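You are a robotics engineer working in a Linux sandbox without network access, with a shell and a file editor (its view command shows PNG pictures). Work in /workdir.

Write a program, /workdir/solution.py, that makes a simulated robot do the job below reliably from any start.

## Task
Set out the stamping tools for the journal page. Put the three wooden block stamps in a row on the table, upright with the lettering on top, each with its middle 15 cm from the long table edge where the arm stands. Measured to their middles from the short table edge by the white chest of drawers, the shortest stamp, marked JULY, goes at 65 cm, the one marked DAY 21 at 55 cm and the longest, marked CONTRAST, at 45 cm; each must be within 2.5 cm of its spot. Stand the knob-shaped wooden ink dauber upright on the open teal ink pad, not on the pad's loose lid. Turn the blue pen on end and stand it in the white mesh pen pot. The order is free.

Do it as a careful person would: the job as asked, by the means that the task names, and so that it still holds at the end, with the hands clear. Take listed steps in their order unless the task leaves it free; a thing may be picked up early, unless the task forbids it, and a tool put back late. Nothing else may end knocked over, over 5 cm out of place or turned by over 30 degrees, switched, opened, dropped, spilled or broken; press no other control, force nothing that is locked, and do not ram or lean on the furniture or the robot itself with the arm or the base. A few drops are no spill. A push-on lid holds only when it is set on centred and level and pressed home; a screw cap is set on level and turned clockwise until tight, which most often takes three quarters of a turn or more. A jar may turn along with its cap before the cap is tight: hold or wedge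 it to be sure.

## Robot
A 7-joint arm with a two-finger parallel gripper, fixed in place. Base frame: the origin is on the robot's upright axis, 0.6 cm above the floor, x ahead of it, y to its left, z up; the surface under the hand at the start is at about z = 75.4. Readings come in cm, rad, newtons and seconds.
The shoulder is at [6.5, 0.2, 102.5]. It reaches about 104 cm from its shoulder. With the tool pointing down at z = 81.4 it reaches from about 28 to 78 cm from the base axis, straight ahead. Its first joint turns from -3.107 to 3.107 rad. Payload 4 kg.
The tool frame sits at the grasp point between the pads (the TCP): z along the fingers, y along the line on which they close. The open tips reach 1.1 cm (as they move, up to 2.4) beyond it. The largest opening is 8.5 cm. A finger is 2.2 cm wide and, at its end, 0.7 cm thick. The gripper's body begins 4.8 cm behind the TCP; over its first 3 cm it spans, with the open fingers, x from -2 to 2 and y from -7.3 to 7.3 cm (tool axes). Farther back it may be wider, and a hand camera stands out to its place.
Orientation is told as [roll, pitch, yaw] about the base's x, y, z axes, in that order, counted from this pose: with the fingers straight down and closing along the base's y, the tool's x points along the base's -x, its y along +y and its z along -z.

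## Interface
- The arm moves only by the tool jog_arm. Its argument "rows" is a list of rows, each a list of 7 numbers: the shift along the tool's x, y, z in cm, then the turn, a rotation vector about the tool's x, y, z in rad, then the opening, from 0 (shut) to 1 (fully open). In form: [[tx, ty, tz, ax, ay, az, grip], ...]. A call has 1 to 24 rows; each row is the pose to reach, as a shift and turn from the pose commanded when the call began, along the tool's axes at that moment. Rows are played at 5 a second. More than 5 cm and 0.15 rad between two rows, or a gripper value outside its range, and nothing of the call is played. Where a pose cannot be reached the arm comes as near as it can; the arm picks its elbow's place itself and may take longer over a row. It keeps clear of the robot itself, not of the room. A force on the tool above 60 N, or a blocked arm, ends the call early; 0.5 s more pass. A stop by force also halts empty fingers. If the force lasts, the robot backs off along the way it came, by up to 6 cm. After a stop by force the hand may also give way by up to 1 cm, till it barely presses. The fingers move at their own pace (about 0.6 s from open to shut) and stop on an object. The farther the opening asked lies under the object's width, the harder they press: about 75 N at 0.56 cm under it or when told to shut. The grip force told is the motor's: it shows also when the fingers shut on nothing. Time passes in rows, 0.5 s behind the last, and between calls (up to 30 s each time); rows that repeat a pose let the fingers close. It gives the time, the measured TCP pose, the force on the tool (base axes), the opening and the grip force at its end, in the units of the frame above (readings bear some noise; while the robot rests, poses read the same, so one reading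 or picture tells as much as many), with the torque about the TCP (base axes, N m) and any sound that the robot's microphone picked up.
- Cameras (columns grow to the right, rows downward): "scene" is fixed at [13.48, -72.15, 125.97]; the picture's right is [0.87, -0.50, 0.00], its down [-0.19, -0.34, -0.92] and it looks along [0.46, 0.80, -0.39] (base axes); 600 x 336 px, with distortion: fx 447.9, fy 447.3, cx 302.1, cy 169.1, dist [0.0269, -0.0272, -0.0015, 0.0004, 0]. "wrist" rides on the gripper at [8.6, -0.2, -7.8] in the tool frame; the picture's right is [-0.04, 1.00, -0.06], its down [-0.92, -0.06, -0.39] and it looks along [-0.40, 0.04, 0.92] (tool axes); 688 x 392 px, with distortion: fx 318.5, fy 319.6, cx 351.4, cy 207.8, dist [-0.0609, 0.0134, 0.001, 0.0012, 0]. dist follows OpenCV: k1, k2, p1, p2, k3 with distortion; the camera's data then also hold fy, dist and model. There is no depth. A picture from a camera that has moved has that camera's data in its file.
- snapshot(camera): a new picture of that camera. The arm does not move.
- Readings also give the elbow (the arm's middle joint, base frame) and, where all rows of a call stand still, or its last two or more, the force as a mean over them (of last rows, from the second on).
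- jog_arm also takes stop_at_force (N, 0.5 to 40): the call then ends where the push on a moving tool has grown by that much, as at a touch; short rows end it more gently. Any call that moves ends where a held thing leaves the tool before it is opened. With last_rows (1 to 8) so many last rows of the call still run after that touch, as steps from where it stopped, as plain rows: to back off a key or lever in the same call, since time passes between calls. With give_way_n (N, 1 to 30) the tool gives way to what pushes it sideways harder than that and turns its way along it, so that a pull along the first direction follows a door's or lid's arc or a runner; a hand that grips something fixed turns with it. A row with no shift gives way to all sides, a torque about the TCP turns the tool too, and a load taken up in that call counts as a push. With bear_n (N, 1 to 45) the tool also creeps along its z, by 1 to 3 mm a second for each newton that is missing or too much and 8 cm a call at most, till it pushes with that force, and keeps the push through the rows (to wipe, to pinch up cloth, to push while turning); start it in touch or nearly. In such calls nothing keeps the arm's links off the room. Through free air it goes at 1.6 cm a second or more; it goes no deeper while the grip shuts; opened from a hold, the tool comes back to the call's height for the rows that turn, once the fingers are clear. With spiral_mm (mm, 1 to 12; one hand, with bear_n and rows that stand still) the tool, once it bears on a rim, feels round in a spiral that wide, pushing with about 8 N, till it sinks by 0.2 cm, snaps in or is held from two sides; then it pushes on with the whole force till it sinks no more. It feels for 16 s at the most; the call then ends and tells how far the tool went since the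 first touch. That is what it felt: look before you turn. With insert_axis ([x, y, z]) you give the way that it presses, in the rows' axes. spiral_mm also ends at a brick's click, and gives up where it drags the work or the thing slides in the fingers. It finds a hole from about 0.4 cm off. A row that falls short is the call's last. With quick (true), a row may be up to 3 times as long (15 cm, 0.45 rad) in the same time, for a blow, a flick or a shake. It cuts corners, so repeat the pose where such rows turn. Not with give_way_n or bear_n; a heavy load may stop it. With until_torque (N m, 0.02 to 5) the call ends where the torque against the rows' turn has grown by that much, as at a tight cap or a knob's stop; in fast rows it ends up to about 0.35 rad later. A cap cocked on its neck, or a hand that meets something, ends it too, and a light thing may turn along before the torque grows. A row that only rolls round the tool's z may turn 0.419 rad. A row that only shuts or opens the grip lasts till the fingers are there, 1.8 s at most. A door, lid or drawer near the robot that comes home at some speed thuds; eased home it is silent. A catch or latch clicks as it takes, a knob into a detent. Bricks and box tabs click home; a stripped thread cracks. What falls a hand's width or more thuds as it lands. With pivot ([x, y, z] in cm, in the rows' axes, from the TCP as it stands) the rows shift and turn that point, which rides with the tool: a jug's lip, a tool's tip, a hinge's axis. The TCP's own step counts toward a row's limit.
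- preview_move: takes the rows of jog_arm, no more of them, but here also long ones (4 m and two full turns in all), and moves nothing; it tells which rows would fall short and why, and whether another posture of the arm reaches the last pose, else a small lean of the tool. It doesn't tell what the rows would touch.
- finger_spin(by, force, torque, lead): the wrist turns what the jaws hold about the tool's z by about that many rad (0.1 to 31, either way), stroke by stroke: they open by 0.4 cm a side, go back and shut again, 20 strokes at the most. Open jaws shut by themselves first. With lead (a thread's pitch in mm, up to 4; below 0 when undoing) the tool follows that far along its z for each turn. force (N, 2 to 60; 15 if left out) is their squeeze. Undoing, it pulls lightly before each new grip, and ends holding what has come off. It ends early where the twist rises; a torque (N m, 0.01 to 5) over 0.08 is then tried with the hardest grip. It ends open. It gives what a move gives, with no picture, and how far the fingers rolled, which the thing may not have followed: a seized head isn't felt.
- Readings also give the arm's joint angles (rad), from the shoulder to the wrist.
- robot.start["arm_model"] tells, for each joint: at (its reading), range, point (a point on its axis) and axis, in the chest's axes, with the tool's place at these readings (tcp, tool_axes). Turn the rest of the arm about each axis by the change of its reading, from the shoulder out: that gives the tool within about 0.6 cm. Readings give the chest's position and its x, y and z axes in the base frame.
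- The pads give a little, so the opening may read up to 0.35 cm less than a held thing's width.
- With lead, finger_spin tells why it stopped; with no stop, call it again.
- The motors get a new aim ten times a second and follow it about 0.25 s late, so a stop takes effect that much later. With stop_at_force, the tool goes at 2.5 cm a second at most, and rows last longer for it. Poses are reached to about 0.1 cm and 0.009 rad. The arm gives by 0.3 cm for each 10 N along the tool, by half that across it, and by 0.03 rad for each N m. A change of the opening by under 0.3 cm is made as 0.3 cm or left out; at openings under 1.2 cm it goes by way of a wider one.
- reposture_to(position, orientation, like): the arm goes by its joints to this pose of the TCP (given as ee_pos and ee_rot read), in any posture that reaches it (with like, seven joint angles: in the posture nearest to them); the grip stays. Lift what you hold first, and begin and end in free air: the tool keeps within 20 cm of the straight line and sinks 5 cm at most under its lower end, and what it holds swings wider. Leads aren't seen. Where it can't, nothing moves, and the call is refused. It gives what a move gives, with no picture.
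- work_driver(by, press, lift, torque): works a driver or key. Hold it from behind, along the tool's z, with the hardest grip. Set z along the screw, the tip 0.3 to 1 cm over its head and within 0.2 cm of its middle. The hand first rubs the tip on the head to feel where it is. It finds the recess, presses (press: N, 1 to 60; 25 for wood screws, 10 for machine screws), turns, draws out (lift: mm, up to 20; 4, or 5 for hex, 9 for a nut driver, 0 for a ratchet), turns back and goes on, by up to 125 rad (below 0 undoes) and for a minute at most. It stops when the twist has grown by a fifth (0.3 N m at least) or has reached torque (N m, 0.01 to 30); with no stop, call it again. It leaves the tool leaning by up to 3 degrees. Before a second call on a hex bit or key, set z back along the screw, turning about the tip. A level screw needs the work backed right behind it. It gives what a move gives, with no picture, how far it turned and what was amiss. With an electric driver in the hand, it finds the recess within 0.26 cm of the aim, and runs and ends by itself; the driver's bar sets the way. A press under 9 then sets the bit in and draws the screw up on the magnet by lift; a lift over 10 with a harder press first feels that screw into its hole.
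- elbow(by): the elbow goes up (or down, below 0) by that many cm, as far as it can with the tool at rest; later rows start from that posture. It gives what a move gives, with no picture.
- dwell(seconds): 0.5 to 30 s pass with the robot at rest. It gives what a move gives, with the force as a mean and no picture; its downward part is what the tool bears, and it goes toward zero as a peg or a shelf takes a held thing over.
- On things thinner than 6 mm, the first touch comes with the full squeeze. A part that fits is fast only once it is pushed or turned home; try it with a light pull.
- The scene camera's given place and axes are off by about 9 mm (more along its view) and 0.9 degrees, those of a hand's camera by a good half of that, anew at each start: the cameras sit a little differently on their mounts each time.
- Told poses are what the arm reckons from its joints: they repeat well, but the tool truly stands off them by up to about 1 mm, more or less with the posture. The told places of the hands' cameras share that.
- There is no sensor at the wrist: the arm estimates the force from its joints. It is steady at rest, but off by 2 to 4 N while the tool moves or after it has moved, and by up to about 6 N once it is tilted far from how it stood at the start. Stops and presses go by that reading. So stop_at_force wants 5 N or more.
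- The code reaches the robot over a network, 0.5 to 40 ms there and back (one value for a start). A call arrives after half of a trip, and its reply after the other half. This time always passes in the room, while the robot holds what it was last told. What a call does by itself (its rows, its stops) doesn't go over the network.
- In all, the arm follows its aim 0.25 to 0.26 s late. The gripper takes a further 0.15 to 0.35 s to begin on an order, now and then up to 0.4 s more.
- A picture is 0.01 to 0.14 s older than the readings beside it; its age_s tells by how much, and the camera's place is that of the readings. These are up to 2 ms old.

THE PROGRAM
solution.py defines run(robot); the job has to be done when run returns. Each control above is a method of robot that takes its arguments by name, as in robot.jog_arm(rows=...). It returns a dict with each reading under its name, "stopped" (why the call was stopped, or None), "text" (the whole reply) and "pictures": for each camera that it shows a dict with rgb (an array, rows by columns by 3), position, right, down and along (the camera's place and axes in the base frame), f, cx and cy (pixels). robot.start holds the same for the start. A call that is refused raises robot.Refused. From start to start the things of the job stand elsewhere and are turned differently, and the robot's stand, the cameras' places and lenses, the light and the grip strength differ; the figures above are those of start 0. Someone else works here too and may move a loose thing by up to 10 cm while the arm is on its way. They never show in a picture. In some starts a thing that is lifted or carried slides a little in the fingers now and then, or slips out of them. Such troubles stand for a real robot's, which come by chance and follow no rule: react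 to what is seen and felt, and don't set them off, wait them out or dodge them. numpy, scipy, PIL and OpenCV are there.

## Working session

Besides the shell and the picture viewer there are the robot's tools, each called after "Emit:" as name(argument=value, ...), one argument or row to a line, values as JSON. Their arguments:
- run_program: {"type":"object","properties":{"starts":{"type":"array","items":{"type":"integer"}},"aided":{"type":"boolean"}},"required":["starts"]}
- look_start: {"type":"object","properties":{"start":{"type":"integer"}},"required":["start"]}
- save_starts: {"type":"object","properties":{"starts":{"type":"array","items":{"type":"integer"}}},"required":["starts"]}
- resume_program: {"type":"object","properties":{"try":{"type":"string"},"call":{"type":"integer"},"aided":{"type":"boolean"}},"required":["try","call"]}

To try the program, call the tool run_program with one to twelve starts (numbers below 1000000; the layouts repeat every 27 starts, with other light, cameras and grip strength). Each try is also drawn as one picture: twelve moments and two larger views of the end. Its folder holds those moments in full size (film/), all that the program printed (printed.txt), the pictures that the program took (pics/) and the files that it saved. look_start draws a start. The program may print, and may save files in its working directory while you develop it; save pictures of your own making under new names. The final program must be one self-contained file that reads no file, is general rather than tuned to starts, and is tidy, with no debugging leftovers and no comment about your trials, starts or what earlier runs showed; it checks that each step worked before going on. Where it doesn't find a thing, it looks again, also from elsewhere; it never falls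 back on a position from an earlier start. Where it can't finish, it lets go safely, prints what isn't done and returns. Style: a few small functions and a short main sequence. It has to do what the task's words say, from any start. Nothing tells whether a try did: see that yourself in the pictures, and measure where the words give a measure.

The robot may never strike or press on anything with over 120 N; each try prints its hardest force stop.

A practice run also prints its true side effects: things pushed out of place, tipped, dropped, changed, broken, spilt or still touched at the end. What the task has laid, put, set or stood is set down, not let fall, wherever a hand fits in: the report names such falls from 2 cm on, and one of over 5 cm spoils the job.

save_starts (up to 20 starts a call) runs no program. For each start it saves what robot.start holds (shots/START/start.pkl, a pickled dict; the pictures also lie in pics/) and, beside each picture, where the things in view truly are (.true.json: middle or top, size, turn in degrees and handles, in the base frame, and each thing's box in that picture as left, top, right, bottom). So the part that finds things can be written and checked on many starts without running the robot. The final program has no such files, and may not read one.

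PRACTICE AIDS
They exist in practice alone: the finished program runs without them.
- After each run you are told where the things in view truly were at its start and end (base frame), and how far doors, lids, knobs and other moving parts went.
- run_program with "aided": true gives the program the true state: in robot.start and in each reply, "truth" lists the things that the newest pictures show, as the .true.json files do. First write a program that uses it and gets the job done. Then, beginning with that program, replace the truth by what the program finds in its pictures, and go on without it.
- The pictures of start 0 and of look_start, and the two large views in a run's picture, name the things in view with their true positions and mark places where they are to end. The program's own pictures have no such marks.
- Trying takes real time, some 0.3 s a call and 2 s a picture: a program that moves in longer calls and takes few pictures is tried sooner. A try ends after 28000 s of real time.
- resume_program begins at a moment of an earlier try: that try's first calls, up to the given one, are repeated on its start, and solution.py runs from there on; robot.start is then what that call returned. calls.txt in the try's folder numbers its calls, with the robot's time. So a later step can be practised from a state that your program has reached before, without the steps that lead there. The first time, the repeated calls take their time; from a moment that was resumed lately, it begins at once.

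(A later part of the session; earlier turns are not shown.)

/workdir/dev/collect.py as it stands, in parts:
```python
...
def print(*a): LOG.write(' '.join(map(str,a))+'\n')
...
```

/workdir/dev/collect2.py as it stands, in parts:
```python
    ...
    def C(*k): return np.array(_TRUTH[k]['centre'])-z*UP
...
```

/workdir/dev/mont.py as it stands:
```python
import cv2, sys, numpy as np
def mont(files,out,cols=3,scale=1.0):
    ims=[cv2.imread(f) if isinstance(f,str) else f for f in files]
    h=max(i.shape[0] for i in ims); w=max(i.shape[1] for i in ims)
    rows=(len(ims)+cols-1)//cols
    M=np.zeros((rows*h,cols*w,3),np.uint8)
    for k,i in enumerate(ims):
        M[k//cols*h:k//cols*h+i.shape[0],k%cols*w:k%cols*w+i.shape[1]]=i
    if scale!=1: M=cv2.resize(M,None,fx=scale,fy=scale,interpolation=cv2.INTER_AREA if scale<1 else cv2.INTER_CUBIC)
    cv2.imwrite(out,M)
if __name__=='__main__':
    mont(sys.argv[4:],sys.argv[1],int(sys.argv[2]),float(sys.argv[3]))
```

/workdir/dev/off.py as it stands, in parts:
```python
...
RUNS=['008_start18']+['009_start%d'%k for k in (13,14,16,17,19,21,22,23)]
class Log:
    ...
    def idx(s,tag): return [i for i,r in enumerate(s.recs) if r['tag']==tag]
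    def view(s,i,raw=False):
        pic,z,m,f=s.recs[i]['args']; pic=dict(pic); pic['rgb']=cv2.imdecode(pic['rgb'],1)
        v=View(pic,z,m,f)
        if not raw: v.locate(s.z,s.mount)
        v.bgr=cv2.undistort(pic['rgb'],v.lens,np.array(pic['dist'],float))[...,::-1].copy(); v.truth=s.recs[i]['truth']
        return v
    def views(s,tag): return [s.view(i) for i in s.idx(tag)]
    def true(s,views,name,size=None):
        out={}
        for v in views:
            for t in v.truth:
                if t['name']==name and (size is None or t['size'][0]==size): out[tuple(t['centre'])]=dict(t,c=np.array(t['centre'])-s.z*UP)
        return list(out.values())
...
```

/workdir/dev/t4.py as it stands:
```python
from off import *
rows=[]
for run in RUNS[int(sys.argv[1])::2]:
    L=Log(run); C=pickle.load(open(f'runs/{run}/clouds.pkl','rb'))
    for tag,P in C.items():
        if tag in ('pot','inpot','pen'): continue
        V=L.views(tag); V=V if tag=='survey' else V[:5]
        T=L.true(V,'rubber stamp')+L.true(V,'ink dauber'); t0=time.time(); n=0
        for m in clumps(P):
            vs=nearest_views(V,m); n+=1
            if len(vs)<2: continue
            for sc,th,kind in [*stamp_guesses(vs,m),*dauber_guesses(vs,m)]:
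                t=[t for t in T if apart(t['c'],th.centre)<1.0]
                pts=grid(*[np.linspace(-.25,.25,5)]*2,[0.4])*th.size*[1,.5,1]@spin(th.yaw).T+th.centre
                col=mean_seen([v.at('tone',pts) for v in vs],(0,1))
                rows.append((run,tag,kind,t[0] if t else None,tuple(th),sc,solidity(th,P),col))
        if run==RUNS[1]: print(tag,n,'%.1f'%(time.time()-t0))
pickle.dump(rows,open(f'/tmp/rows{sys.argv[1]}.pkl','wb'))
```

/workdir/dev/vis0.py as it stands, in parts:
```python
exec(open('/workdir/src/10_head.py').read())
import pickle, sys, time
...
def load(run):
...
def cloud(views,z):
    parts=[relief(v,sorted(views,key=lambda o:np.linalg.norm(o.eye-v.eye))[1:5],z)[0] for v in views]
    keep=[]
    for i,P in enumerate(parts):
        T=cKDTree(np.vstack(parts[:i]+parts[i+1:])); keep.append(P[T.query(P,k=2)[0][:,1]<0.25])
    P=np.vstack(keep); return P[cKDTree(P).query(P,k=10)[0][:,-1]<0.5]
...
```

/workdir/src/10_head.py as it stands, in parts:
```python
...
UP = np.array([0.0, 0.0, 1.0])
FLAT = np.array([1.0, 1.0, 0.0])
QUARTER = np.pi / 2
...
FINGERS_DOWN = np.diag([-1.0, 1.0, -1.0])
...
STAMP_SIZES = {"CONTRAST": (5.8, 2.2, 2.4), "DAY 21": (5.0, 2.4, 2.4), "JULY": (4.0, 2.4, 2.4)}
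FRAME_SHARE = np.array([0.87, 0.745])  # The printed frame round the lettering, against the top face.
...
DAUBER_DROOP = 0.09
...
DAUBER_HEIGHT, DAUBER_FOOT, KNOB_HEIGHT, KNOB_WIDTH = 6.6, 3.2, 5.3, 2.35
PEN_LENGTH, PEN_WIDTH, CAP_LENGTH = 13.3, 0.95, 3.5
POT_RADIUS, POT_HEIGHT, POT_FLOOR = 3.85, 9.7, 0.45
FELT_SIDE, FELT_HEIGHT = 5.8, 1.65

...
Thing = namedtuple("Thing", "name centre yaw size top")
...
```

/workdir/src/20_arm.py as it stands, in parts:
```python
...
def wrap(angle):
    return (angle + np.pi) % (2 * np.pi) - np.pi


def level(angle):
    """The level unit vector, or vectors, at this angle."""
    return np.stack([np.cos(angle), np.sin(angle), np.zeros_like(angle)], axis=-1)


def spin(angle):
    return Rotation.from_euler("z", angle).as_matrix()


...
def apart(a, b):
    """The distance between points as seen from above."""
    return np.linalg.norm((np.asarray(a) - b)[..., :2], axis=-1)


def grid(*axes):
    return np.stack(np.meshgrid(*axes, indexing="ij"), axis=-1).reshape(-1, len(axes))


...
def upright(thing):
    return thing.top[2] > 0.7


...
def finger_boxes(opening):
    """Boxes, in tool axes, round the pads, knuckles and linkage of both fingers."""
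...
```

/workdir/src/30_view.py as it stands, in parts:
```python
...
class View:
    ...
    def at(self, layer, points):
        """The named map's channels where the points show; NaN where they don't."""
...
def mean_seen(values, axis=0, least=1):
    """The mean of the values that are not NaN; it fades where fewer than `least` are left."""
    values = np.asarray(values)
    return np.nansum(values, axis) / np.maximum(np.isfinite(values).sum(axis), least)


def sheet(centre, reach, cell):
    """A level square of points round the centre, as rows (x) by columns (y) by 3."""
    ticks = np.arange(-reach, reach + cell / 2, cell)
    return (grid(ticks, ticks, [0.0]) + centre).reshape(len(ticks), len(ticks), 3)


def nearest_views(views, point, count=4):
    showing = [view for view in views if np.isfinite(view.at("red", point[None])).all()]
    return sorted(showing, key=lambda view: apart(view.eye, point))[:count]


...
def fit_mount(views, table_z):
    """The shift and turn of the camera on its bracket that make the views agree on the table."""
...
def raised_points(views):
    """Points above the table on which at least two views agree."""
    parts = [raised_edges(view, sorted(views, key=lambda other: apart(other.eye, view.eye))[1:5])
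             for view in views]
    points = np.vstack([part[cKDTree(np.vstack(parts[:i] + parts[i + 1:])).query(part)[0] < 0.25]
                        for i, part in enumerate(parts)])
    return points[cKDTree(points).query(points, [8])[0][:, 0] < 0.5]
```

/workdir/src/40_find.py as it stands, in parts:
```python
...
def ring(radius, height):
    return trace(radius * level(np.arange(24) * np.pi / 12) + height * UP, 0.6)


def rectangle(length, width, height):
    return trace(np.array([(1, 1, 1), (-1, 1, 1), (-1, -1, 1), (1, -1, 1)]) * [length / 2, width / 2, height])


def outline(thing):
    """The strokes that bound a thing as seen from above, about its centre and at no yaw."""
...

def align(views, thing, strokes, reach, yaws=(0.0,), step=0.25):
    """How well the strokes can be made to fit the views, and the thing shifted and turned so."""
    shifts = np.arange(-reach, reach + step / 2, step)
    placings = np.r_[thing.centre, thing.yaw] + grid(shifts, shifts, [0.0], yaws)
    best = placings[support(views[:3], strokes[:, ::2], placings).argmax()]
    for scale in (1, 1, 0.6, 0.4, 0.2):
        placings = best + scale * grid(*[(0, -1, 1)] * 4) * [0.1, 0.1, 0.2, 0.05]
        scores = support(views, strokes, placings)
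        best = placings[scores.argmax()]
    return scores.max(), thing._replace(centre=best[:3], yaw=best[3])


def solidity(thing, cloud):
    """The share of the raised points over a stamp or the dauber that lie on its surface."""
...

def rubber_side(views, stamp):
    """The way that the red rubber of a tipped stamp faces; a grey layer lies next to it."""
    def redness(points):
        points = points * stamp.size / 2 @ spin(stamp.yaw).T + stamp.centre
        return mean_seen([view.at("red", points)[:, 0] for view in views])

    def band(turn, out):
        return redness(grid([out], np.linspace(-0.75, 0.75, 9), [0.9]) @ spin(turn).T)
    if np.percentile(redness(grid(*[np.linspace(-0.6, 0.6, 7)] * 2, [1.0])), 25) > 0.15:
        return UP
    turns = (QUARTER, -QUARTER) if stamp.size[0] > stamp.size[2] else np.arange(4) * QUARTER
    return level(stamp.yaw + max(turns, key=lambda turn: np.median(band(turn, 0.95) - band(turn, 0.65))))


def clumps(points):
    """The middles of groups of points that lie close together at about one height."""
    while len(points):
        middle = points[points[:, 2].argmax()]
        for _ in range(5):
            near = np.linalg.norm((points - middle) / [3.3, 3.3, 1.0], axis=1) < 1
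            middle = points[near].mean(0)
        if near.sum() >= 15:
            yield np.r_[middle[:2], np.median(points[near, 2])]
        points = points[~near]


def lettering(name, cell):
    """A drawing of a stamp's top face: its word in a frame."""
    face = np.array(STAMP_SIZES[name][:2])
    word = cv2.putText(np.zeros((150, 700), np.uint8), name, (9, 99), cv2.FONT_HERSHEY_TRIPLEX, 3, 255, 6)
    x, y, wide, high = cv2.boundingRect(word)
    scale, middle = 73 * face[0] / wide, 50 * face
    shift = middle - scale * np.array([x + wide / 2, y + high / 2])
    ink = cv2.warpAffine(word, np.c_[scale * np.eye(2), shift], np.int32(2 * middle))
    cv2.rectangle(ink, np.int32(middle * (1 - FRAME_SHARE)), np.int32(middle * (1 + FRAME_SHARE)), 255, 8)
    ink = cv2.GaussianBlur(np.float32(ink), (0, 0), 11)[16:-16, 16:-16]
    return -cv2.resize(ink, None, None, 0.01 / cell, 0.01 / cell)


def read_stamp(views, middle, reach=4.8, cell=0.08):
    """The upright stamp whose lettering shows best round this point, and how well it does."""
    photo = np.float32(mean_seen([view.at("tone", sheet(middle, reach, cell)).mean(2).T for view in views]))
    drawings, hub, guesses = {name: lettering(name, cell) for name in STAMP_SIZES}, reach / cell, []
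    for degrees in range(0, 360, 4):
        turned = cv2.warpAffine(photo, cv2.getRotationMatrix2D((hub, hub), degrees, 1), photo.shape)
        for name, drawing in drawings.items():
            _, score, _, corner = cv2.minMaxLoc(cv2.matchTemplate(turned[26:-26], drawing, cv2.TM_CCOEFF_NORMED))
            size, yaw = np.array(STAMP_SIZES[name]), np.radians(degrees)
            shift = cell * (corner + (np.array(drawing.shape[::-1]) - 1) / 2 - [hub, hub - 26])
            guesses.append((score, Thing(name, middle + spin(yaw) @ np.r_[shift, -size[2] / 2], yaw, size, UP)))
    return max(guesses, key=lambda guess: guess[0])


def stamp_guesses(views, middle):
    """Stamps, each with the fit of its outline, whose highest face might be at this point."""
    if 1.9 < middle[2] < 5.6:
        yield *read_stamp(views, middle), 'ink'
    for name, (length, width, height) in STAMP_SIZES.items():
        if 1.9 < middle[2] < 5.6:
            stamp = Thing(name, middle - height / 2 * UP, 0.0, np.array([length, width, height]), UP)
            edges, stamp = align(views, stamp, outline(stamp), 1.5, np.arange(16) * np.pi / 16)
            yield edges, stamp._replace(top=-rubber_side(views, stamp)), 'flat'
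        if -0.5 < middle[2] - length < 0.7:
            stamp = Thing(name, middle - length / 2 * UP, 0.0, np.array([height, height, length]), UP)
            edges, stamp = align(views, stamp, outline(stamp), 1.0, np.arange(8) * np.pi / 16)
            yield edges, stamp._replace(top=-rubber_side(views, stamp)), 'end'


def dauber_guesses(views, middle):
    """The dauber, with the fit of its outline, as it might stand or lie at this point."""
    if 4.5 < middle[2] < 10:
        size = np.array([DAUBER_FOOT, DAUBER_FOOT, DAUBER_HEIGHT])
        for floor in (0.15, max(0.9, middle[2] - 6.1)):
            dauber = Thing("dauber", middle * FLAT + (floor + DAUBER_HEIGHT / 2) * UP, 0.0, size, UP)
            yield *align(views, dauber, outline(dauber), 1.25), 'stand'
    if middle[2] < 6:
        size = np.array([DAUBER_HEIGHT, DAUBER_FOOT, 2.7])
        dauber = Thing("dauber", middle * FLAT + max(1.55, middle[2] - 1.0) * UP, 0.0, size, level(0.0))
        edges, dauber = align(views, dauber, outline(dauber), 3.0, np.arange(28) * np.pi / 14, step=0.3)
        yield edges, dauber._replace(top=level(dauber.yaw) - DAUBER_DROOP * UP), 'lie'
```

```bash
cd /workdir && cat > dev/conv.py <<'EOF'
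from off import *
for k in (0,1,8,15,18,20)[int(sys.argv[1])::2]:
    recs=[r for r in pickle.load(open(f'runs/007_start{k}/log.pkl','rb')) if 'state' in r]
    truth={}
    for r in recs:
        for t in r['truth']:
            if 'size' in t: truth[(t['name'],t['size'][0])]=t
    z=truth[('craft table front strip',120.0)]['top'][2]; out=[]
    for r in recs:
        s=r['state']; R=Rotation.from_euler('xyz',s['ee_rot']).as_matrix()@FINGERS_DOWN
        f=[grid(*b)@R.T+s['ee_pos']-z*UP for b in finger_boxes(s['opening'])]
        pic=dict(r['pictures']['wrist'])
        if np.ndim(pic['rgb'])==3: pic['rgb']=cv2.imencode('.png',np.asarray(pic['rgb']))[1]
        out.append(dict(args=[pic,z,np.zeros(6),f],tag=r['tag'],truth=r['truth']))
    os.makedirs(f'dev/old/{k}',exist_ok=True); sv=lambda: pickle.dump(dict(views=out,truth=truth),open(f'dev/old/{k}/log.pkl','wb'))
    sv(); L=Log(f'../dev/old/{k}'); m=fit_mount(L.views(out[0]['tag']),z)
    for o in out: o['args'][2]=m
    sv(); L=Log(f'../dev/old/{k}'); C={}
    for tag in dict.fromkeys(o['tag'] for o in out):
        V=L.views(tag)
        T=[(t['size'][0],t['tilt']) for t in L.true(V,'rubber stamp')+L.true(V,'ink dauber') if t['tilt']>20 and apart(t['c'],V[0].eye)<9]
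        if len(V)==5 and T: C[tag]=raised_points(V); print(k,tag,T)
    pickle.dump(C,open(f'dev/old/{k}/clouds.pkl','wb'))
EOF
export OMP_NUM_THREADS=1 OPENCV_FOR_THREADS_NUM=1; (python dev/conv.py 0 & python dev/conv.py 1; wait)
python - <<'EOF'
p='/workdir/src/40_find.py'; s=open(p).read()
a=s.index('def lettering'); b=s.index('def read_stamp')
s=s[:a]+'''def lettering(name, cell):
    """A drawing of a stamp's top face, its word in a frame, with y running down the rows."""
    middle = 50 * np.array(STAMP_SIZES[name][:2])
    word = cv2.putText(np.zeros((150, 700), np.uint8), name, (19, 99), cv2.FONT_HERSHEY_COMPLEX, 3, 255, 6)
    x, y, wide, high = cv2.boundingRect(word)
    scale = np.array([1.42, -1.22]) * middle[0] / wide
    shift = middle - scale * [x + wide / 2, y + high / 2]
    ink = cv2.warpAffine(word, np.c_[np.diag(scale), shift], np.int32(2 * middle))
    cv2.rectangle(ink, np.int32(middle * (1 - FRAME_SHARE)), np.int32(middle * (1 + FRAME_SHARE)), 255, 6)
    ink = cv2.GaussianBlur(np.float32(ink), (0, 0), 12)[19:-19, 19:-19]
    return -cv2.resize(ink, None, None, 0.01 / cell, 0.01 / cell)


'''+s[b:]
a=s.index('def rubber_side'); b=s.index('def clumps')
s=s[:a]+'''def rubber_side(views, stamp):
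    """How plainly the red rubber of a tipped stamp shows beside its grey foam, and where it faces."""
    def redness(points):
        points = points * stamp.size / 2 @ spin(stamp.yaw).T + stamp.centre
        return mean_seen([view.at("red", points)[:, 0] for view in views])

    def stripe(turn):
        across = grid(np.arange(0.5, 1.2, 0.07), np.linspace(-0.75, 0.75, 9), [0.9]) @ spin(turn).T
        profile = redness(across).reshape(-1, 9)
        return np.percentile(profile[4:] - profile[:-4], 30, axis=1).max()
    face = np.percentile(redness(grid(*[np.linspace(-0.6, 0.6, 7)] * 2, [1.0])), 25)
    if face > 0.15:
        return face, UP
    turn = max((QUARTER, -QUARTER) if stamp.size[0] > stamp.size[2] else np.arange(4) * QUARTER, key=stripe)
    return stripe(turn), level(stamp.yaw + turn)


'''+s[b:]
a=s.index('def stamp_guesses'); b=s.index('def dauber_guesses')
s=s[:a]+'''def stamp_guesses(views, middle):
    """Tipped stamps, each with the fit of its outline, whose highest face might be at this point."""
    if 1.9 < middle[2] < 5.6:
        yield *read_stamp(views, middle), 'ink', 0
    for name, size in STAMP_SIZES.items():
        for size, highest_floor in ((np.array(size), 3.2), (np.array(size[::-1]), 0.7)):
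            if -0.5 < middle[2] - size[2] < highest_floor:
                stamp = Thing(name, middle - size[2] / 2 * UP, 0.0, size, UP)
                edges, fitted = align(views, stamp, outline(stamp), 1.5, np.arange(16) * np.pi / 16)
                stamp = fitted._replace(centre=fitted.centre * FLAT + stamp.centre * UP)
                plainly, rubber = rubber_side(views, stamp)
                yield edges, stamp._replace(top=-rubber), 'flat' if highest_floor > 1 else 'end', plainly


'''+s[b:]
s=s.replace("'stand'","'stand', 0").replace("'lie'","'lie', 0")
open(p,'w').write(s)
p='/workdir/dev/t4.py'; s=open(p).read()
s=s.replace('sc,th,kind in','sc,th,kind,pl in').replace("solidity(th,P),col))","solidity(th,P),col,pl,apart(th.centre,np.mean([v.eye for v in vs],0))))").replace("in RUNS[int","in (RUNS+OLD)[int")
s=s.replace("col=mean_seen([v.at('tone',pts) for v in vs],(0,1))","col=np.percentile(mean_seen([v.at('tone',pts) for v in vs])@[1,0,-1],80)")
open(p,'w').write(s)
open('/workdir/dev/off.py','a').write("OLD=['../dev/old/%d'%k for k in (0,1,8,15,18,20)]\n")
EOF
cat > dev/t5.py <<'EOF'
from off import *
NM={4.0:'JULY',5.0:'DAY 21',5.8:'CONTRAST',3.2:'dauber'}
rows=pickle.load(open('/tmp/rows0.pkl','rb'))+pickle.load(open('/tmp/rows1.pkl','rb'))
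G={}
for run,tag,kind,t,th,s,sol,col,pl,off in rows:
    th=Thing(*th)
    if t: pose=('stand' if t['tilt']<20 else 'lie') if t['name']=='ink dauber' else 'ink' if t['tilt']<20 else 'end' if t['c'][2]>1.7 else 'flat'
    tr='none' if t is None else 'same' if NM[t['size'][0]]==th.name and pose==kind else 'other-'+pose
    r=(s,sol,s*sol,apart(t['c'],th.centre) if t else 0, th.centre[2]-t['c'][2] if t else 0,col,pl,off,*th.top,t['tilt'] if t else 0)
    g=G.setdefault((kind,tr),{}); k=(run,tag,th.name) if t else (run,tag,len(g),*th.centre.round(1))
    if k not in g or g[k][2]<r[2]: g[k]=r
for k in sorted(G):
    a=np.array(list(G[k].values())); q=[0,10,50] if k[1]=='same' else [90,99,100]
    print(k,len(a),'sc',np.percentile(a[:,0],q),'sol',np.percentile(a[:,1],q),'prod',np.percentile(a[:,2],q),'pl',np.percentile(a[:,6],q),*(['err',np.percentile(a[:,3],[50,100]),'rb',a[:,5].min().round(2)] if k[1]=='same' else []))
for kind in ('flat','end'):
    print([(round(r[6],2),'dn' if r[10]<-.5 else round(float(np.arctan2(-r[9],-r[8])),1),r[11]) for r in map(lambda r:list(map(float,r)),G[kind,'same'].values())])
    for k,r in G[kind,'none'].items():
        if r[2]>.33 and r[6]>.06 and r[5]>.3: print(k[0][-7:],k[1],np.array(k[3:]),np.array(r[:8]))
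EOF
(python dev/t4.py 0 & python dev/t4.py 1; wait) >/dev/null; python dev/t5.py
```

```text
1 end [(4.0, 90)]
1 side [(5.0, 90)]
20 side [(5.0, 90)]
20 lying [(3.2, 95)]
0 side [(5.8, 90)]
0 over [(5.0, 180)]
0 lying [(3.2, 95)]
8 over [(5.0, 180)]
18 side [(5.0, 90)]
18 lying [(3.2, 95)]
('end', 'none') 72 sc [0.45 0.6  0.63] sol [0.58 0.75 0.76] prod [0.17 0.41 0.41] pl [0.18 0.49 0.57]
('end', 'other-stand') 28 sc [0.37 0.41 0.41] sol [0.84 0.87 0.87] prod [0.28 0.31 0.31] pl [0.08 0.09 0.09]
('end', 'same') 19 sc [0.6  0.6  0.64] sol [0.48 0.73 0.95] prod [0.37 0.48 0.59] pl [0.05 0.14 0.21] err [0.14 0.34] rb 0.43
('flat', 'none') 1598 sc [0.52 0.64 0.77] sol [0.73 0.89 0.98] prod [0.34 0.45 0.54] pl [0.24 0.52 0.68]
('flat', 'other-end') 28 sc [0.48 0.56 0.58] sol [0.94 0.95 0.95] prod [0.39 0.45 0.46] pl [0.07 0.09 0.09]
('flat', 'other-flat') 65 sc [0.67 0.74 0.74] sol [0.93 0.95 0.95] prod [0.62 0.69 0.7 ] pl [0.4  0.56 0.58]
('flat', 'other-ink') 107 sc [0.88 0.94 0.94] sol [0.98 0.99 0.99] prod [0.85 0.91 0.93] pl [0.11 0.13 0.18]
('flat', 'other-lie') 13 sc [0.47 0.48 0.48] sol [0.52 0.54 0.54] prod [0.23 0.25 0.25] pl [0.08 0.08 0.08]
('flat', 'other-stand') 12 sc [0.36 0.38 0.38] sol [0.23 0.39 0.4 ] prod [0.06 0.12 0.12] pl [0.03 0.04 0.04]
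('flat', 'same') 34 sc [0.45 0.62 0.71] sol [0.75 0.8  0.94] prod [0.33 0.57 0.65] pl [0.15 0.18 0.27] err [0.23 0.73] rb 0.31
('ink', 'none') 540 sc [0.56 0.61 0.62] sol [0.69 0.77 0.84] prod [0.36 0.44 0.46] pl [0. 0. 0.]
('ink', 'other-end') 19 sc [0.32 0.34 0.34] sol [0.82 0.84 0.84] prod [0.26 0.26 0.27] pl [0. 0. 0.]
('ink', 'other-flat') 17 sc [0.5  0.52 0.52] sol [0.72 0.73 0.73] prod [0.34 0.34 0.34] pl [0. 0. 0.]
('ink', 'other-ink') 4 sc [0.62 0.64 0.64] sol [0.87 0.88 0.88] prod [0.52 0.54 0.55] pl [0. 0. 0.]
('ink', 'other-lie') 6 sc [0.42 0.45 0.45] sol [0.36 0.38 0.39] prod [0.15 0.17 0.17] pl [0. 0. 0.]
('ink', 'other-stand') 1 sc [0.29 0.29 0.29] sol [0.09 0.09 0.09] prod [0.02 0.02 0.02] pl [0. 0. 0.]
('ink', 'same') 81 sc [0.65 0.7  0.82] sol [0.38 0.85 0.96] prod [0.3  0.64 0.75] pl [0. 0. 0.] err [0.1  0.73] rb 0.3
('lie', 'none') 1014 sc [0.44 0.5  0.58] sol [0.61 0.74 0.92] prod [0.23 0.29 0.36] pl [0. 0. 0.]
('lie', 'other-end') 5 sc [0.41 0.42 0.42] sol [0.51 0.58 0.59] prod [0.2  0.23 0.23] pl [0. 0. 0.]
('lie', 'other-flat') 25 sc [0.45 0.47 0.47] sol [0.61 0.66 0.66] prod [0.26 0.28 0.28] pl [0. 0. 0.]
('lie', 'other-ink') 33 sc [0.52 0.55 0.56] sol [0.64 0.71 0.73] prod [0.31 0.34 0.34] pl [0. 0. 0.]
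('lie', 'other-stand') 2 sc [0.33 0.34 0.34] sol [0.26 0.28 0.28] prod [0.07 0.07 0.07] pl [0. 0. 0.]
('lie', 'same') 9 sc [0.52 0.57 0.59] sol [0.66 0.68 0.8 ] prod [0.38 0.39 0.48] pl [0. 0. 0.] err [0.14 0.32] rb 0.51
('stand', 'none') 238 sc [0.25 0.33 0.38] sol [0.47 0.62 0.69] prod [0.09 0.14 0.18] pl [0. 0. 0.]
('stand', 'same') 31 sc [0.34 0.45 0.52] sol [0.32 0.69 0.86] prod [0.17 0.34 0.45] pl [0. 0. 0.] err [0.1 0.3] rb 0.5
[(0.29, -1.2, 90.0), (0.15, -0.9, 90.0), (0.17, -0.8, 90.0), (0.2, -0.8, 90.0), (0.31, -1.2, 90.0), (0.26, -1.2, 90.0), (0.25, -1.2, 90.0), (0.29, -0.9, 90.0), (0.2, -0.8, 90.0), (0.2, -0.8, 90.0), (0.26, -1.2, 90.0), (0.3, -1.6, 90.0), (0.28, -1.6, 90.0), (0.27, -1.2, 90.0), (0.33, -1.6, 90.0), (0.21, -0.9, 90.0), (0.21, -0.8, 90.0), (0.17, -0.8, 90.0), (0.22, -0.8, 90.0), (0.31, -0.8, 90.0), (0.4, -1.2, 90.0), (0.38, -1.1, 90.0), (0.28, -1.1, 90.0), (0.33, -1.1, 90.0), (0.24, -1.0, 90.0), (0.23, -1.0, 90.0), (0.2, -1.0, 90.0), (0.35, -1.4, 90.0), (0.21, -1.6, 90.0), (0.57, 'dn', 180.0), (0.16, -1.6, 90.0), (0.54, 'dn', 180.0), (0.53, 'dn', 180.0), (0.3, -1.8, 90.0)]
start18 stamps [84.  -5.7  0.8] [ 0.68  0.69  0.47  0.    0.    0.58  0.11 14.95]
start18 stamps [83.9 -5.8  0.8] [ 0.67  0.71  0.48  0.    0.    0.56  0.14 14.82]
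start18 stamps [83.5 -6.1  0.8] [ 0.59  0.71  0.42  0.    0.    0.56  0.14 14.33]
start18 dauber [83.8 -5.8  0.8] [ 0.62  0.55  0.34  0.    0.    0.51  0.12 16.84]
start18 onpad [75.  29.4  0.8] [ 0.48  0.76  0.36  0.    0.    0.51  0.15 23.13]
start14 pad [77.2 -7.3  0.8] [ 0.53  0.74  0.39  0.    0.    0.38  0.2  11.45]
start14 pad [77.2 -7.2  0.8] [ 0.59  0.6   0.36  0.    0.    0.41  0.21 11.33]
start14 end [36.5  5.9  0.8] [ 0.46  0.82  0.38  0.    0.    0.38  0.32 12.34]
start14 end [36.8  5.6  0.8] [ 0.46  0.76  0.35  0.    0.    0.4   0.26 11.96]
start14 side [36.4  5.9  0.8] [0.45 0.8  0.36 0.   0.   0.35 0.29 7.05]
start14 lying [60.1 29.   1. ] [ 0.56  0.8   0.45  0.    0.    0.31  0.2  19.43]
start17 dauber [66.6 23.9  0.8] [ 0.59  0.66  0.39  0.    0.    0.5   0.19 16.89]
start17 dauber [67.7 21.5  0.8] [ 0.5   0.67  0.33  0.    0.    0.35  0.21 16.12]
start17 pad [80.1 20.7  1. ] [ 0.43  0.83  0.35  0.    0.    0.64  0.19 24.06]
start17 pad [81.  22.3  1. ] [ 0.42  0.83  0.35  0.    0.    0.56  0.1  25.22]
start17 pad [75.  17.6  0.9] [ 0.48  0.84  0.4   0.    0.    0.36  0.2  25.41]
start17 pad [76.1 18.1  0.9] [ 0.43  0.84  0.36  0.    0.    0.4   0.21 25.38]
start21 stamps [71.6 -1.7  1.1] [0.63 0.84 0.53 0.   0.   0.47 0.15 2.88]
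start21 survey [71.6 -1.7  1.2] [0.51 0.79 0.4  0.   0.   0.46 0.09 2.77]
start23 onpad [ 70.3 -20.1   1.1] [ 0.62  0.82  0.51  0.    0.    0.34  0.08 21.88]
start13 end [38.5 11.9  0.7] [ 0.51  0.83  0.42  0.    0.    0.53  0.34 14.93]
start13 side [38.5 11.8  0.8] [0.51 0.81 0.41 0.   0.   0.52 0.32 6.8 ]
start16 dauber [71.5 -2.1  1. ] [ 0.52  0.64  0.34  0.    0.    0.82  0.09 24.88]
start16 onpad [71.4 38.3  0.9] [ 0.48  0.7   0.33  0.    0.    0.35  0.3  24.97]
start22 dauber [59.1 30.5  1.1] [ 0.55  0.61  0.33  0.    0.    0.66  0.33 22.59]
start22 pad [70.6 28.   1.2] [ 0.59  0.78  0.46  0.    0.    0.57  0.18 24.15]
start22 side [37.9  5.2  0.7] [0.54 0.77 0.41 0.   0.   0.45 0.31 7.  ]
v/old/0 side [40.2 17.4  0.8] [0.54 0.7  0.37 0.   0.   0.49 0.31 1.02]
v/old/0 lying [65.3 41.7  1.1] [ 0.5   0.69  0.34  0.    0.    0.44  0.22 20.52]
[(0.28, -1.2, 90.0), (0.19, -1.1, 90.0), (0.28, -1.1, 90.0), (0.21, -1.0, 90.0), (0.15, -1.1, 90.0), (0.13, -1.1, 90.0), (0.21, -1.3, 90.0), (0.19, -1.2, 90.0), (0.2, -1.5, 90.0), (0.19, -1.5, 90.0), (0.3, -1.2, 90.0), (0.22, -1.1, 90.0), (0.22, -1.1, 90.0), (0.21, -1.2, 90.0), (0.33, -1.2, 90.0), (0.24, -1.1, 90.0), (0.27, -1.2, 90.0), (0.25, -1.2, 90.0), (0.05, 0.2, 90.0)]
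```

```bash
cd /workdir && python - <<'EOF'
p='/workdir/src/40_find.py'; s=open(p).read()
a=s.index('def stamp_guesses')
s=s[:a]+'''def tipped_stamps(views, middle, name):
    """The stamp, on its back, side or end with its highest face at this point, and its outline's fit."""
    for size, highest_floor in ((np.array(STAMP_SIZES[name]), 3.2), (np.array(STAMP_SIZES[name][::-1]), 0.7)):
        if -0.5 < middle[2] - size[2] < highest_floor:
            stamp = Thing(name, middle - size[2] / 2 * UP, 0.0, size, UP)
            fit, fitted = align(views, stamp, 1.5, np.arange(16) * np.pi / 16)
            stamp = fitted._replace(centre=fitted.centre * FLAT + stamp.centre * UP)
            plainly, rubber = rubber_side(views, stamp)
            if plainly > 0.11:
                yield fit, stamp._replace(top=-rubber)


def daubers(views, middle):
    """The dauber as it might stand or lie at this point, and its outline's fit."""
    if 4.5 < middle[2] < 10:
        size = np.array([DAUBER_FOOT, DAUBER_FOOT, DAUBER_HEIGHT])
        for floor in (0.15, max(0.9, middle[2] - 6.1)):
            yield align(views, Thing("dauber", middle * FLAT + (floor + size[2] / 2) * UP, 0.0, size, UP), 1.25)
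    if middle[2] < 6:
        size, centre = np.array([DAUBER_HEIGHT, DAUBER_FOOT, 2.7]), middle * FLAT + max(1.55, middle[2] - 1) * UP
        fit, dauber = align(views, Thing("dauber", centre, 0.0, size, level(0.0)), 3.0, np.arange(28) * np.pi / 14)
        yield fit, dauber._replace(top=level(dauber.yaw) - DAUBER_DROOP * UP)


def wooden_guesses(views, cloud, middle, wanted):
    """The wooden things that a clump might be, each with a confidence; over 1 is convincing."""
    if 1.9 < middle[2] < 5.6:
        fit, stamp = read_stamp(views, middle)
        if fit > 0.64 and solidity(stamp, cloud) > 0.5:
            yield 2 + fit, stamp
            return
    for name in set(wanted) & set(STAMP_SIZES):
        for fit, stamp in tipped_stamps(views, middle, name):
            yield fit * solidity(stamp, cloud) / 0.47, stamp
    for fit, dauber in daubers(views, middle) if "dauber" in wanted else ():
        body = dauber.centre + np.outer(np.linspace(-2.5, 2.5, 9), dauber.top)
        red, _, blue = mean_seen([view.at("tone", body) for view in views], (0, 1))
        if red - blue > 0.3:
            yield fit * solidity(dauber, cloud) / (0.22 if upright(dauber) else 0.33), dauber


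def find_wooden(views, cloud, wanted):
    """The stamps and the dauber that show in the views."""
    guesses, found = [], []
    for middle in clumps(cloud):
        near = nearest_views(views, middle)
        if len(near) > 1 and apart(near[0].eye, middle) < 0.55 * near[0].eye[2]:
            guesses += wooden_guesses(near, cloud, middle, wanted)
    for confidence, thing in sorted(guesses, key=lambda guess: -guess[0]):
        if confidence > 1 and all(thing.name != other.name and apart(thing.centre, other.centre) > 2 for other in found):
            found.append(thing)
    return found


def blue_shapes(view, height):
    """The middle, yaw, length and width of each blue shape in the view, taken to lie at this height."""
    mask = cv2.morphologyEx(np.uint8(view.blue), cv2.MORPH_CLOSE, np.ones((5, 5)))
    for contour in cv2.findContours(mask, cv2.RETR_EXTERNAL, cv2.CHAIN_APPROX_NONE)[0]:
        middle, sides, degrees = cv2.minAreaRect(np.float32(view.points(contour[:, 0], height)[:, :2]))
        yield np.r_[middle, height], np.radians(degrees) + QUARTER * (sides[1] > sides[0]), max(sides), min(sides)


def find_pad(views):
    """The open ink pad, a plain teal square; its lid bears a label."""
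    guesses = [(0.5, None)]
    for view in views:
        for middle, yaw, length, width in blue_shapes(view, PAD_SIZE[2]):
            if 5 < width and length < 9.5 and mean_seen(view.at("blue", sheet(middle, 2.4, 0.4)), None) > 0.5:
                pad = Thing("pad", middle - PAD_SIZE[2] / 2 * UP, yaw, PAD_SIZE, UP)
                guesses.append(align(nearest_views(views, middle) or [view], pad, 1.0))
    return max(guesses, key=lambda guess: guess[0])[1]


def find_pot(cloud):
    """The pen pot, by the ring of points along its rim."""
    points, rim = cloud[abs(cloud[:, 2] - POT_SIZE[2]) < 0.6] * FLAT, ring(POT_SIZE[0] / 2, 0.0)[0]
    if len(points) < 30:
        return None
    centres = (points[::1 + len(points) // 100, None] + rim).reshape(-1, 3)
    covered = np.exp(-(cKDTree(points).query(centres[:, None] + rim)[0] / 0.3) ** 2).mean(1)
    if covered.max() < 0.45:
        return None
    return Thing("pot", centres[covered.argmax()] + POT_SIZE[2] / 2 * UP, 0.0, POT_SIZE, UP)


def pen_sightings(views):
    """Both ends of each slim blue thing of the pen's length, as told by two views at a time."""
    shapes = [(view.eye, middle + np.outer([-0.5, 0.5], length * level(yaw)))
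              for view in views for middle, yaw, length, width in blue_shapes(view, 0.0)
              if length > 10 and 0.04 < width / length < 0.16]
    for (eye_a, a), (eye_b, b) in combinations(shapes, 2):
        b = b if (a[1] - a[0]) @ (b[1] - b[0]) > 0 else b[::-1]
        slope_a, slope_b = (eye_a - a) / eye_a[2], (eye_b - b) / eye_b[2]
        heights = (((b - a) * (slope_a - slope_b)).sum(1) / ((slope_a - slope_b) ** 2).sum(1))[:, None]
        a, b = a + heights * slope_a, b + heights * slope_b
        if apart(a, b).max() < 0.4 and abs(np.linalg.norm(a[1] - a[0]) - PEN_LENGTH) < 0.9 and heights.min() > -1:
            yield (a + b) / 2


def find_lying_pen(views):
    """The blue pen, with its cap as its top: the cap is thicker and ends at a dark seam."""
    def capness(way):
        strip = grid(np.arange(3.6, 6, 0.2), np.arange(-0.9, 0.9, 0.05)) @ [way, np.cross(UP, way)] + centre
        seam = np.outer(PEN_LENGTH / 2 - CAP_LENGTH + np.arange(-0.3, 0.3, 0.04), way) + centre + 0.4 * UP
        shade = mean_seen([view.at("detail", seam)[:, 2] for view in views])
        return mean_seen([view.at("blue", strip) for view in views], None) + np.median(shade) - shade.min()
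    ends = np.array(list(pen_sightings(views)))
    if not len(ends):
        return None
    alike = apart(ends.mean(1)[:, None], ends.mean(1)) < 1
    ends = ends[alike[alike.sum(1).argmax()]]
    ends = np.median([pair if apart(pair[0], ends[0, 0]) < 4 else pair[::-1] for pair in ends], axis=0)
    ends[:, 2] = np.where(ends[:, 2] < 1.1, PEN_WIDTH / 2, ends[:, 2] - 0.15)
    centre, way = ends.mean(0), (ends[1] - ends[0]) / np.linalg.norm(ends[1] - ends[0])
    top = max(way, -way, key=capness)
    return Thing("pen", centre, np.arctan2(top[1], top[0]), np.array([PEN_LENGTH, PEN_WIDTH, PEN_WIDTH]), top)


def find_potted_pen(views, pot):
    """The blue pen, if the views agree on something blue both down in the pot and over its rim."""
    for height in (7.5, 10.2):
        points = sheet(pot.centre * FLAT + height * UP, POT_SIZE[0] / 2 + 0.5, 0.15)
        if mean_seen([view.at("blue", points) for view in nearest_views(views, pot.centre, 5)], least=3).max() < 0.75:
            return None
    size = np.array([PEN_WIDTH, PEN_WIDTH, PEN_LENGTH])
    return Thing("pen", pot.centre * FLAT + (POT_FLOOR + PEN_LENGTH / 2) * UP, 0.0, size, UP)


def find_things(views, cloud, wanted):
    """The wanted things that show in the views, by name."""
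    pot = find_pot(cloud)
    found = [pot, find_pad(views), (pot and find_potted_pen(views, pot)) or find_lying_pen(views)]
    if set(wanted) - {"pot", "pad", "pen"}:
        found += find_wooden(views, cloud, wanted)
    return {thing.name: thing for thing in found if thing and thing.name in wanted}


def still_there(view, thing):
    """Whether one more view, as far as it shows the thing's place, bears it out."""
    if thing.name == "pen":
        from_cap_end = np.array([-3.0, -2.0, -0.7, 1.0, 1.5])
        blue = view.at("blue", thing.centre + np.outer(PEN_LENGTH / 2 + from_cap_end, thing.top))[:, 0]
        return not (abs(blue - (from_cap_end < 0)) > 0.5)[2:].any()
    shown = np.isfinite(view.at("red", outline(thing)[0] @ spin(thing.yaw).T + thing.centre)).mean()
    return shown < 0.4 or align([view], thing, 0.25)[0] > 0.3
'''
s=s.replace('''def align(views, thing, strokes, reach, yaws=(0.0,), step=0.25):
    """How well the strokes can be made to fit the views, and the thing shifted and turned so."""
    shifts = np.arange(-reach, reach + step / 2, step)''','''def align(views, thing, reach, yaws=(0.0,)):
    """How well the thing's outline can be made to fit the views, and the thing shifted and turned so."""
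    strokes, shifts = outline(thing), np.arange(-reach, reach + 0.1, 0.25)''')
open(p,'w').write(s)
p='/workdir/src/10_head.py'; s=open(p).read()
s=s.replace('POT_RADIUS, POT_HEIGHT, POT_FLOOR = 3.85, 9.7, 0.45\nFELT_SIDE, FELT_HEIGHT = 5.8, 1.65','POT_SIZE, POT_FLOOR = np.array([7.9, 7.9, 9.7]), 0.45\nPAD_SIZE = np.array([5.9, 5.9, 1.65])  # The felt alone.')
open(p,'w').write(s)
EOF
cat > dev/t12.py <<'EOF'
from off import *
import off
TN={'JULY':('rubber stamp',4.0),'DAY 21':('rubber stamp',5.0),'CONTRAST':('rubber stamp',5.8),'dauber':('ink dauber',),'pad':('teal ink pad',),'pot':('pen pot',),'pen':('fineliner pen',)}
EXP=dict(survey=list(TN),stamps=['JULY','DAY 21','CONTRAST'],dauber=['dauber'],pad=['pad'],pen=['pen'],pot=['pot'],ontable=['dauber'],onpad=['dauber','pad'],lying=['dauber'],inpot=['pen','pot'],end=['JULY'],side=['DAY 21','CONTRAST'],over=['DAY 21'])
E={}
for run in (RUNS+OLD)[int(sys.argv[1])::2]:
    L=Log(run); C=pickle.load(open(f'runs/{run}/clouds.pkl','rb')); F={}
    for tag,P in C.items():
        V=L.views(tag); V=V if tag=='survey' else V[:5]
        f=F[tag]=find_things(V,P,list(TN))
        for n in EXP[tag]:
            T=[t for t in L.true(V,*TN[n]) if tag=='survey' or apart(t['c'],V[0].eye)<14]
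            if n not in f and T: print(run,tag,'MISSED',n,T[0]['c'],T[0]['tilt'])
        for n,th in f.items():
            T=L.true(V,*TN[n]); c=th.centre-(0.35*th.top if n=='pen' else 0)
            t=min(T,key=lambda t:apart(t['c'],c),default=None)
            if t is None or apart(t['c'],c)>0.6 or (t['tilt']<45)!=upright(th): print(run,tag,'WRONG',n,th.centre,th.top,t and (t['c'],t['tilt']))
            elif n in EXP[tag] and tag!='survey': E.setdefault((n if n not in STAMP_SIZES else 'stamp',tag),[]).append((apart(t['c'],c),c[2]-t['c'][2],abs(wrap(2*(th.yaw-np.radians(t['yaw']-90*(n=='pen')))))/2))
    pickle.dump({k:{n:tuple(t) for n,t in f.items()} for k,f in F.items()},open(f'runs/{run}/found.pkl','wb'))
for k,a in E.items(): a=np.array(a); print(k,len(a),'xy',a[:,0].max().round(2),'z',a[:,1].min().round(2),a[:,1].max().round(2),'yaw',a[:,2].max().round(2))
EOF
export OMP_NUM_THREADS=1 OPENCV_FOR_THREADS_NUM=1; time (python dev/t12.py 0 >/tmp/a 2>&1 & python dev/t12.py 1 >/tmp/b 2>&1; wait); sort /tmp/a /tmp/b
```

```text
('dauber', 'dauber') 4 xy 0.11 z -0.11 0.01 yaw 1.4
('dauber', 'dauber') 5 xy 0.22 z -0.11 0.21 yaw 1.53
('dauber', 'lying') 3 xy 0.28 z -0.1 0.27 yaw 1.57
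('dauber', 'lying') 4 xy 0.4 z -0.33 0.29 yaw 1.55
('dauber', 'onpad') 1 xy 0.32 z 0.03 0.03 yaw 1.24
('dauber', 'onpad') 2 xy 0.17 z 0.1 0.14 yaw 1.05
('dauber', 'ontable') 2 xy 0.09 z 0.07 0.15 yaw 1.5
('dauber', 'ontable') 2 xy 0.13 z 0.03 0.23 yaw 1.36
('pad', 'onpad') 1 xy 0.12 z -0.38 -0.38 yaw 0.0
('pad', 'onpad') 2 xy 0.13 z -0.38 -0.22 yaw 1.57
('pad', 'pad') 4 xy 0.2 z -0.42 -0.34 yaw 1.57
('pad', 'pad') 5 xy 0.21 z -0.5 -0.34 yaw 1.57
('pen', 'pen') 4 xy 0.11 z 0.07 0.07 yaw 0.01
('pen', 'pen') 5 xy 0.18 z -0.03 0.08 yaw 0.01
('pot', 'inpot') 4 xy 0.3 z -0.05 -0.05 yaw 0.99
('pot', 'inpot') 5 xy 0.32 z -0.05 0.05 yaw 1.48
('pot', 'pot') 4 xy 0.22 z -0.05 -0.05 yaw 0.99
('pot', 'pot') 5 xy 0.25 z -0.05 0.05 yaw 1.48
('stamp', 'end') 4 xy 0.21 z -0.4 -0.1 yaw 1.54
('stamp', 'end') 4 xy 0.26 z -0.42 -0.19 yaw 1.57
('stamp', 'over') 1 xy 0.33 z -0.06 -0.06 yaw 0.01
('stamp', 'side') 7 xy 0.42 z -0.38 -0.15 yaw 0.05
('stamp', 'side') 8 xy 0.38 z -0.31 -0.01 yaw 0.04
('stamp', 'stamps') 12 xy 0.19 z -0.19 0.09 yaw 0.03
('stamp', 'stamps') 14 xy 0.23 z -0.24 0.19 yaw 0.03
../dev/old/0 lying MISSED dauber [39.  38.8  1.4] 95
../dev/old/0 over WRONG pen [62.92  3.54  0.47] [-0.99 -0.13 -0.  ] (array([62.5,  3.8,  0.5]), 90)
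../dev/old/0 side WRONG pen [62.88  3.65  0.47] [-0.99 -0.11 -0.  ] (array([62.5,  3.8,  0.5]), 90)
../dev/old/1 side WRONG pen [55.71 18.16  0.47] [-0.99 -0.15 -0.  ] (array([55.1, 18.3,  0.4]), 90)
../dev/old/8 over MISSED DAY 21 [42.2 18.9  1.2] 180
../dev/old/8 over WRONG CONTRAST [42.61 18.83  1.03] [-0. -0. -1.] (array([ 71.2, -23.4,   1.2]), 0)
008_start18 inpot MISSED pen [ 30.7 -38.1   6.6] 0
008_start18 stamps MISSED CONTRAST [ 74.5 -13.6   1.2] 0
009_start13 inpot MISSED pen [ 37.2 -22.7   6.7] 0
009_start13 ontable WRONG DAY 21 [39.46 12.7   0.8 ] [-0.68  0.73 -0.  ] (array([70.8,  2.4,  1.2]), 0)
009_start13 side WRONG pen [57.21 -0.34  0.47] [-0.99 -0.12 -0.  ] (array([56.8, -0.4,  0.4]), 90)
009_start13 survey WRONG pen [57.21 -0.35  0.47] [-0.99 -0.12 -0.  ] (array([56.8, -0.4,  0.4]), 90)
009_start14 dauber WRONG pen [54.81 -7.58  0.47] [-1.   -0.07 -0.  ] (array([54.4, -7.6,  0.5]), 90)
009_start14 inpot MISSED pen [ 32.1 -26.    6.7] 0
009_start16 inpot MISSED pen [ 24.2 -26.2   6.6] 0
009_start17 dauber WRONG pen [ 58.49 -14.48   0.47] [-1.    0.04  0.  ] (array([ 58.1, -14.4,   0.4]), 90)
009_start17 inpot MISSED pen [ 30.3 -26.6   6.7] 0
009_start17 pad WRONG JULY [ 72.41 -14.34   1.09] [0. 0. 1.] (array([ 68.7, -36.6,   1.2]), 0)
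009_start19 dauber WRONG pen [64.59  4.9   0.47] [-1.   -0.09 -0.  ] (array([64.2,  5.2,  0.4]), 90)
009_start19 inpot MISSED pen [ 39.5 -13.1   6.6] 0
009_start21 end WRONG JULY [38.88 20.08  0.72] [-0.67  0.74 -0.  ] (array([ 76.9, -18.2,   1.3]), 0)
009_start21 inpot MISSED pen [ 28.7 -37.4   6.7] 0
009_start21 survey MISSED dauber [70.9 28.1  3.6] 0
009_start22 inpot MISSED pen [ 27.4 -49.2   6.6] 0
009_start22 ontable WRONG DAY 21 [38.97  5.85  0.88] [-0.51  0.86 -0.  ] (array([70.6, -5.2,  1.2]), 0)
009_start22 survey MISSED pot [ 27.4 -49.3   4.9] 0
009_start23 inpot MISSED pen [ 30.  -53.4   6.6] 0
009_start23 survey MISSED pot [ 30.5 -53.3   4.8] 0
real	3m21.566s
user	5m32.013s
sys	0m2.938s
```

```bash
cd /workdir && cat > dev/t13.py <<'EOF'
from off import *
for run,tag in (('../dev/old/0','lying'),('009_start21','survey')):
    L=Log(run); P=pickle.load(open(f'runs/{run}/clouds.pkl','rb'))[tag]; V=L.views(tag); t=L.true(V,'ink dauber')[0]
    print(run,t['c'],(apart(P,t['c'])<4).sum())
    for m in clumps(P[apart(P,t['c'])<5]):
        vs=nearest_views(V,m); print(' ',m,[apart(v.eye,m).round(1) for v in vs])
        for fit,d in daubers(vs,m):
            body = d.centre + np.outer(np.linspace(-2.5, 2.5, 9), d.top)
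            print('    ',round(fit,2),solidity(d,P).round(2),d.centre,d.top,mean_seen([view.at("tone", body) for view in vs], (0, 1))@[1,0,-1])
for run in RUNS:
    L=Log(run); V=L.views('inpot'); c=L.true(V,'pen pot')[0]['c']
    print(run,[float(mean_seen([v.at('blue',sheet(c*FLAT+h*UP,4,.15)) for v in V],least=3).max().round(2)) for h in (6,7.5,9,9.8,10.6,12)],end=' ')
    F=pickle.load(open(f'runs/{run}/found.pkl','rb'))
    for tag,src,n in (('c1','stamps','JULY'),('c3','dauber','dauber'),('c5','pen','pen')):
        if n in F[src] and L.idx(tag):
            th=Thing(*F[src][n])
            for v in L.views(tag)[:2]:
                if n=='pen': print([still_there(v,th._replace(centre=th.centre+d*th.top))*1 for d in(0,-1.5,1.5)],end=' ')
                else: print('%.2f/%.2f'%(align([v],th,.25)[0],max(align([v],th._replace(centre=th.centre+4.5*level(a)),.25)[0] for a in np.arange(6.))),end=' ')
    print()
EOF
python dev/t13.py
```

```text
../dev/old/0 [39.  38.8  1.4] 539
  [40.37 36.55  2.9 ] [np.float64(4.2), np.float64(4.9), np.float64(9.1), np.float64(10.6)]
     0.45 0.38 [39.91 38.45  2.42] [-0.58  0.81 -0.09] 0.5939622402191163
  [38.51 39.64  1.77] [np.float64(3.8), np.float64(5.7), np.float64(8.5), np.float64(8.9)]
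     0.45 0.52 [39.88 38.66  1.43] [-0.61  0.79 -0.09] 0.5910545455084907
009_start21 [70.9 28.1  3.6] 31
  [70.4  27.85  6.27] [np.float64(3.2), np.float64(7.3), np.float64(14.7), np.float64(17.7)]
     0.51 0.32 [70.86 27.81  3.81] [0. 0. 1.] 0.5516040089229742
     0.51 0.32 [70.86 27.81  3.8 ] [0. 0. 1.] 0.5515953714234962
  [71.5  32.89  2.04] [np.float64(5.9), np.float64(8.6), np.float64(8.7), np.float64(16.8)]
     0.35 0.08 [68.9  31.16  0.91] [-1.    0.01 -0.09] 0.14756778875986737
008_start18 [0.4, 0.6, 0.52, 0.79, 0.8, 1.0] 0.87/0.44 0.88/0.29 0.62/0.29 0.66/0.28 [1, 0, 0] [1, 0, 0] 
009_start13 [0.4, 0.4, 0.4, 0.6, 0.71, 1.0] 0.90/0.24 0.91/0.36 0.57/0.29 0.54/0.33 [1, 0, 0] [1, 0, 0] 
009_start14 [0.4, 0.6, 0.92, 1.0, 1.0, 1.0] 0.08/0.24 0.09/0.17 [1, 0, 0] [1, 0, 0] 
009_start16 [0.57, 0.6, 0.6, 0.8, 0.8, 1.0] 0.81/0.24 0.84/0.26 0.61/0.47 0.70/0.43 [1, 0, 0] [1, 0, 0] 
009_start17 [0.6, 0.6, 0.6, 0.71, 0.85, 1.0] 0.94/0.25 0.89/0.20 0.57/0.33 0.41/0.48 [1, 0, 0] [1, 0, 0] 
009_start19 [0.6, 0.6, 0.91, 1.0, 1.0, 1.0] 0.94/0.16 0.85/0.36 0.44/0.34 0.44/0.34 [1, 0, 0] [1, 0, 0] 
009_start21 [0.6, 0.6, 0.6, 0.8, 0.91, 1.0] 0.21/0.31 0.08/0.41 0.53/0.53 0.59/0.72 [1, 0, 0] [1, 0, 0] 
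009_start22 [0.42, 0.5, 0.75, 0.9, 1.0, 1.0] 0.93/0.21 0.90/0.26 0.54/0.30 0.58/0.34 [1, 0, 0] [1, 0, 0] 
009_start23 [0.8, 0.6, 0.8, 0.84, 1.0, 1.0] 0.87/0.23 0.90/0.41 0.67/0.25 0.65/0.31 [1, 0, 0] [1, 0, 0] 
```

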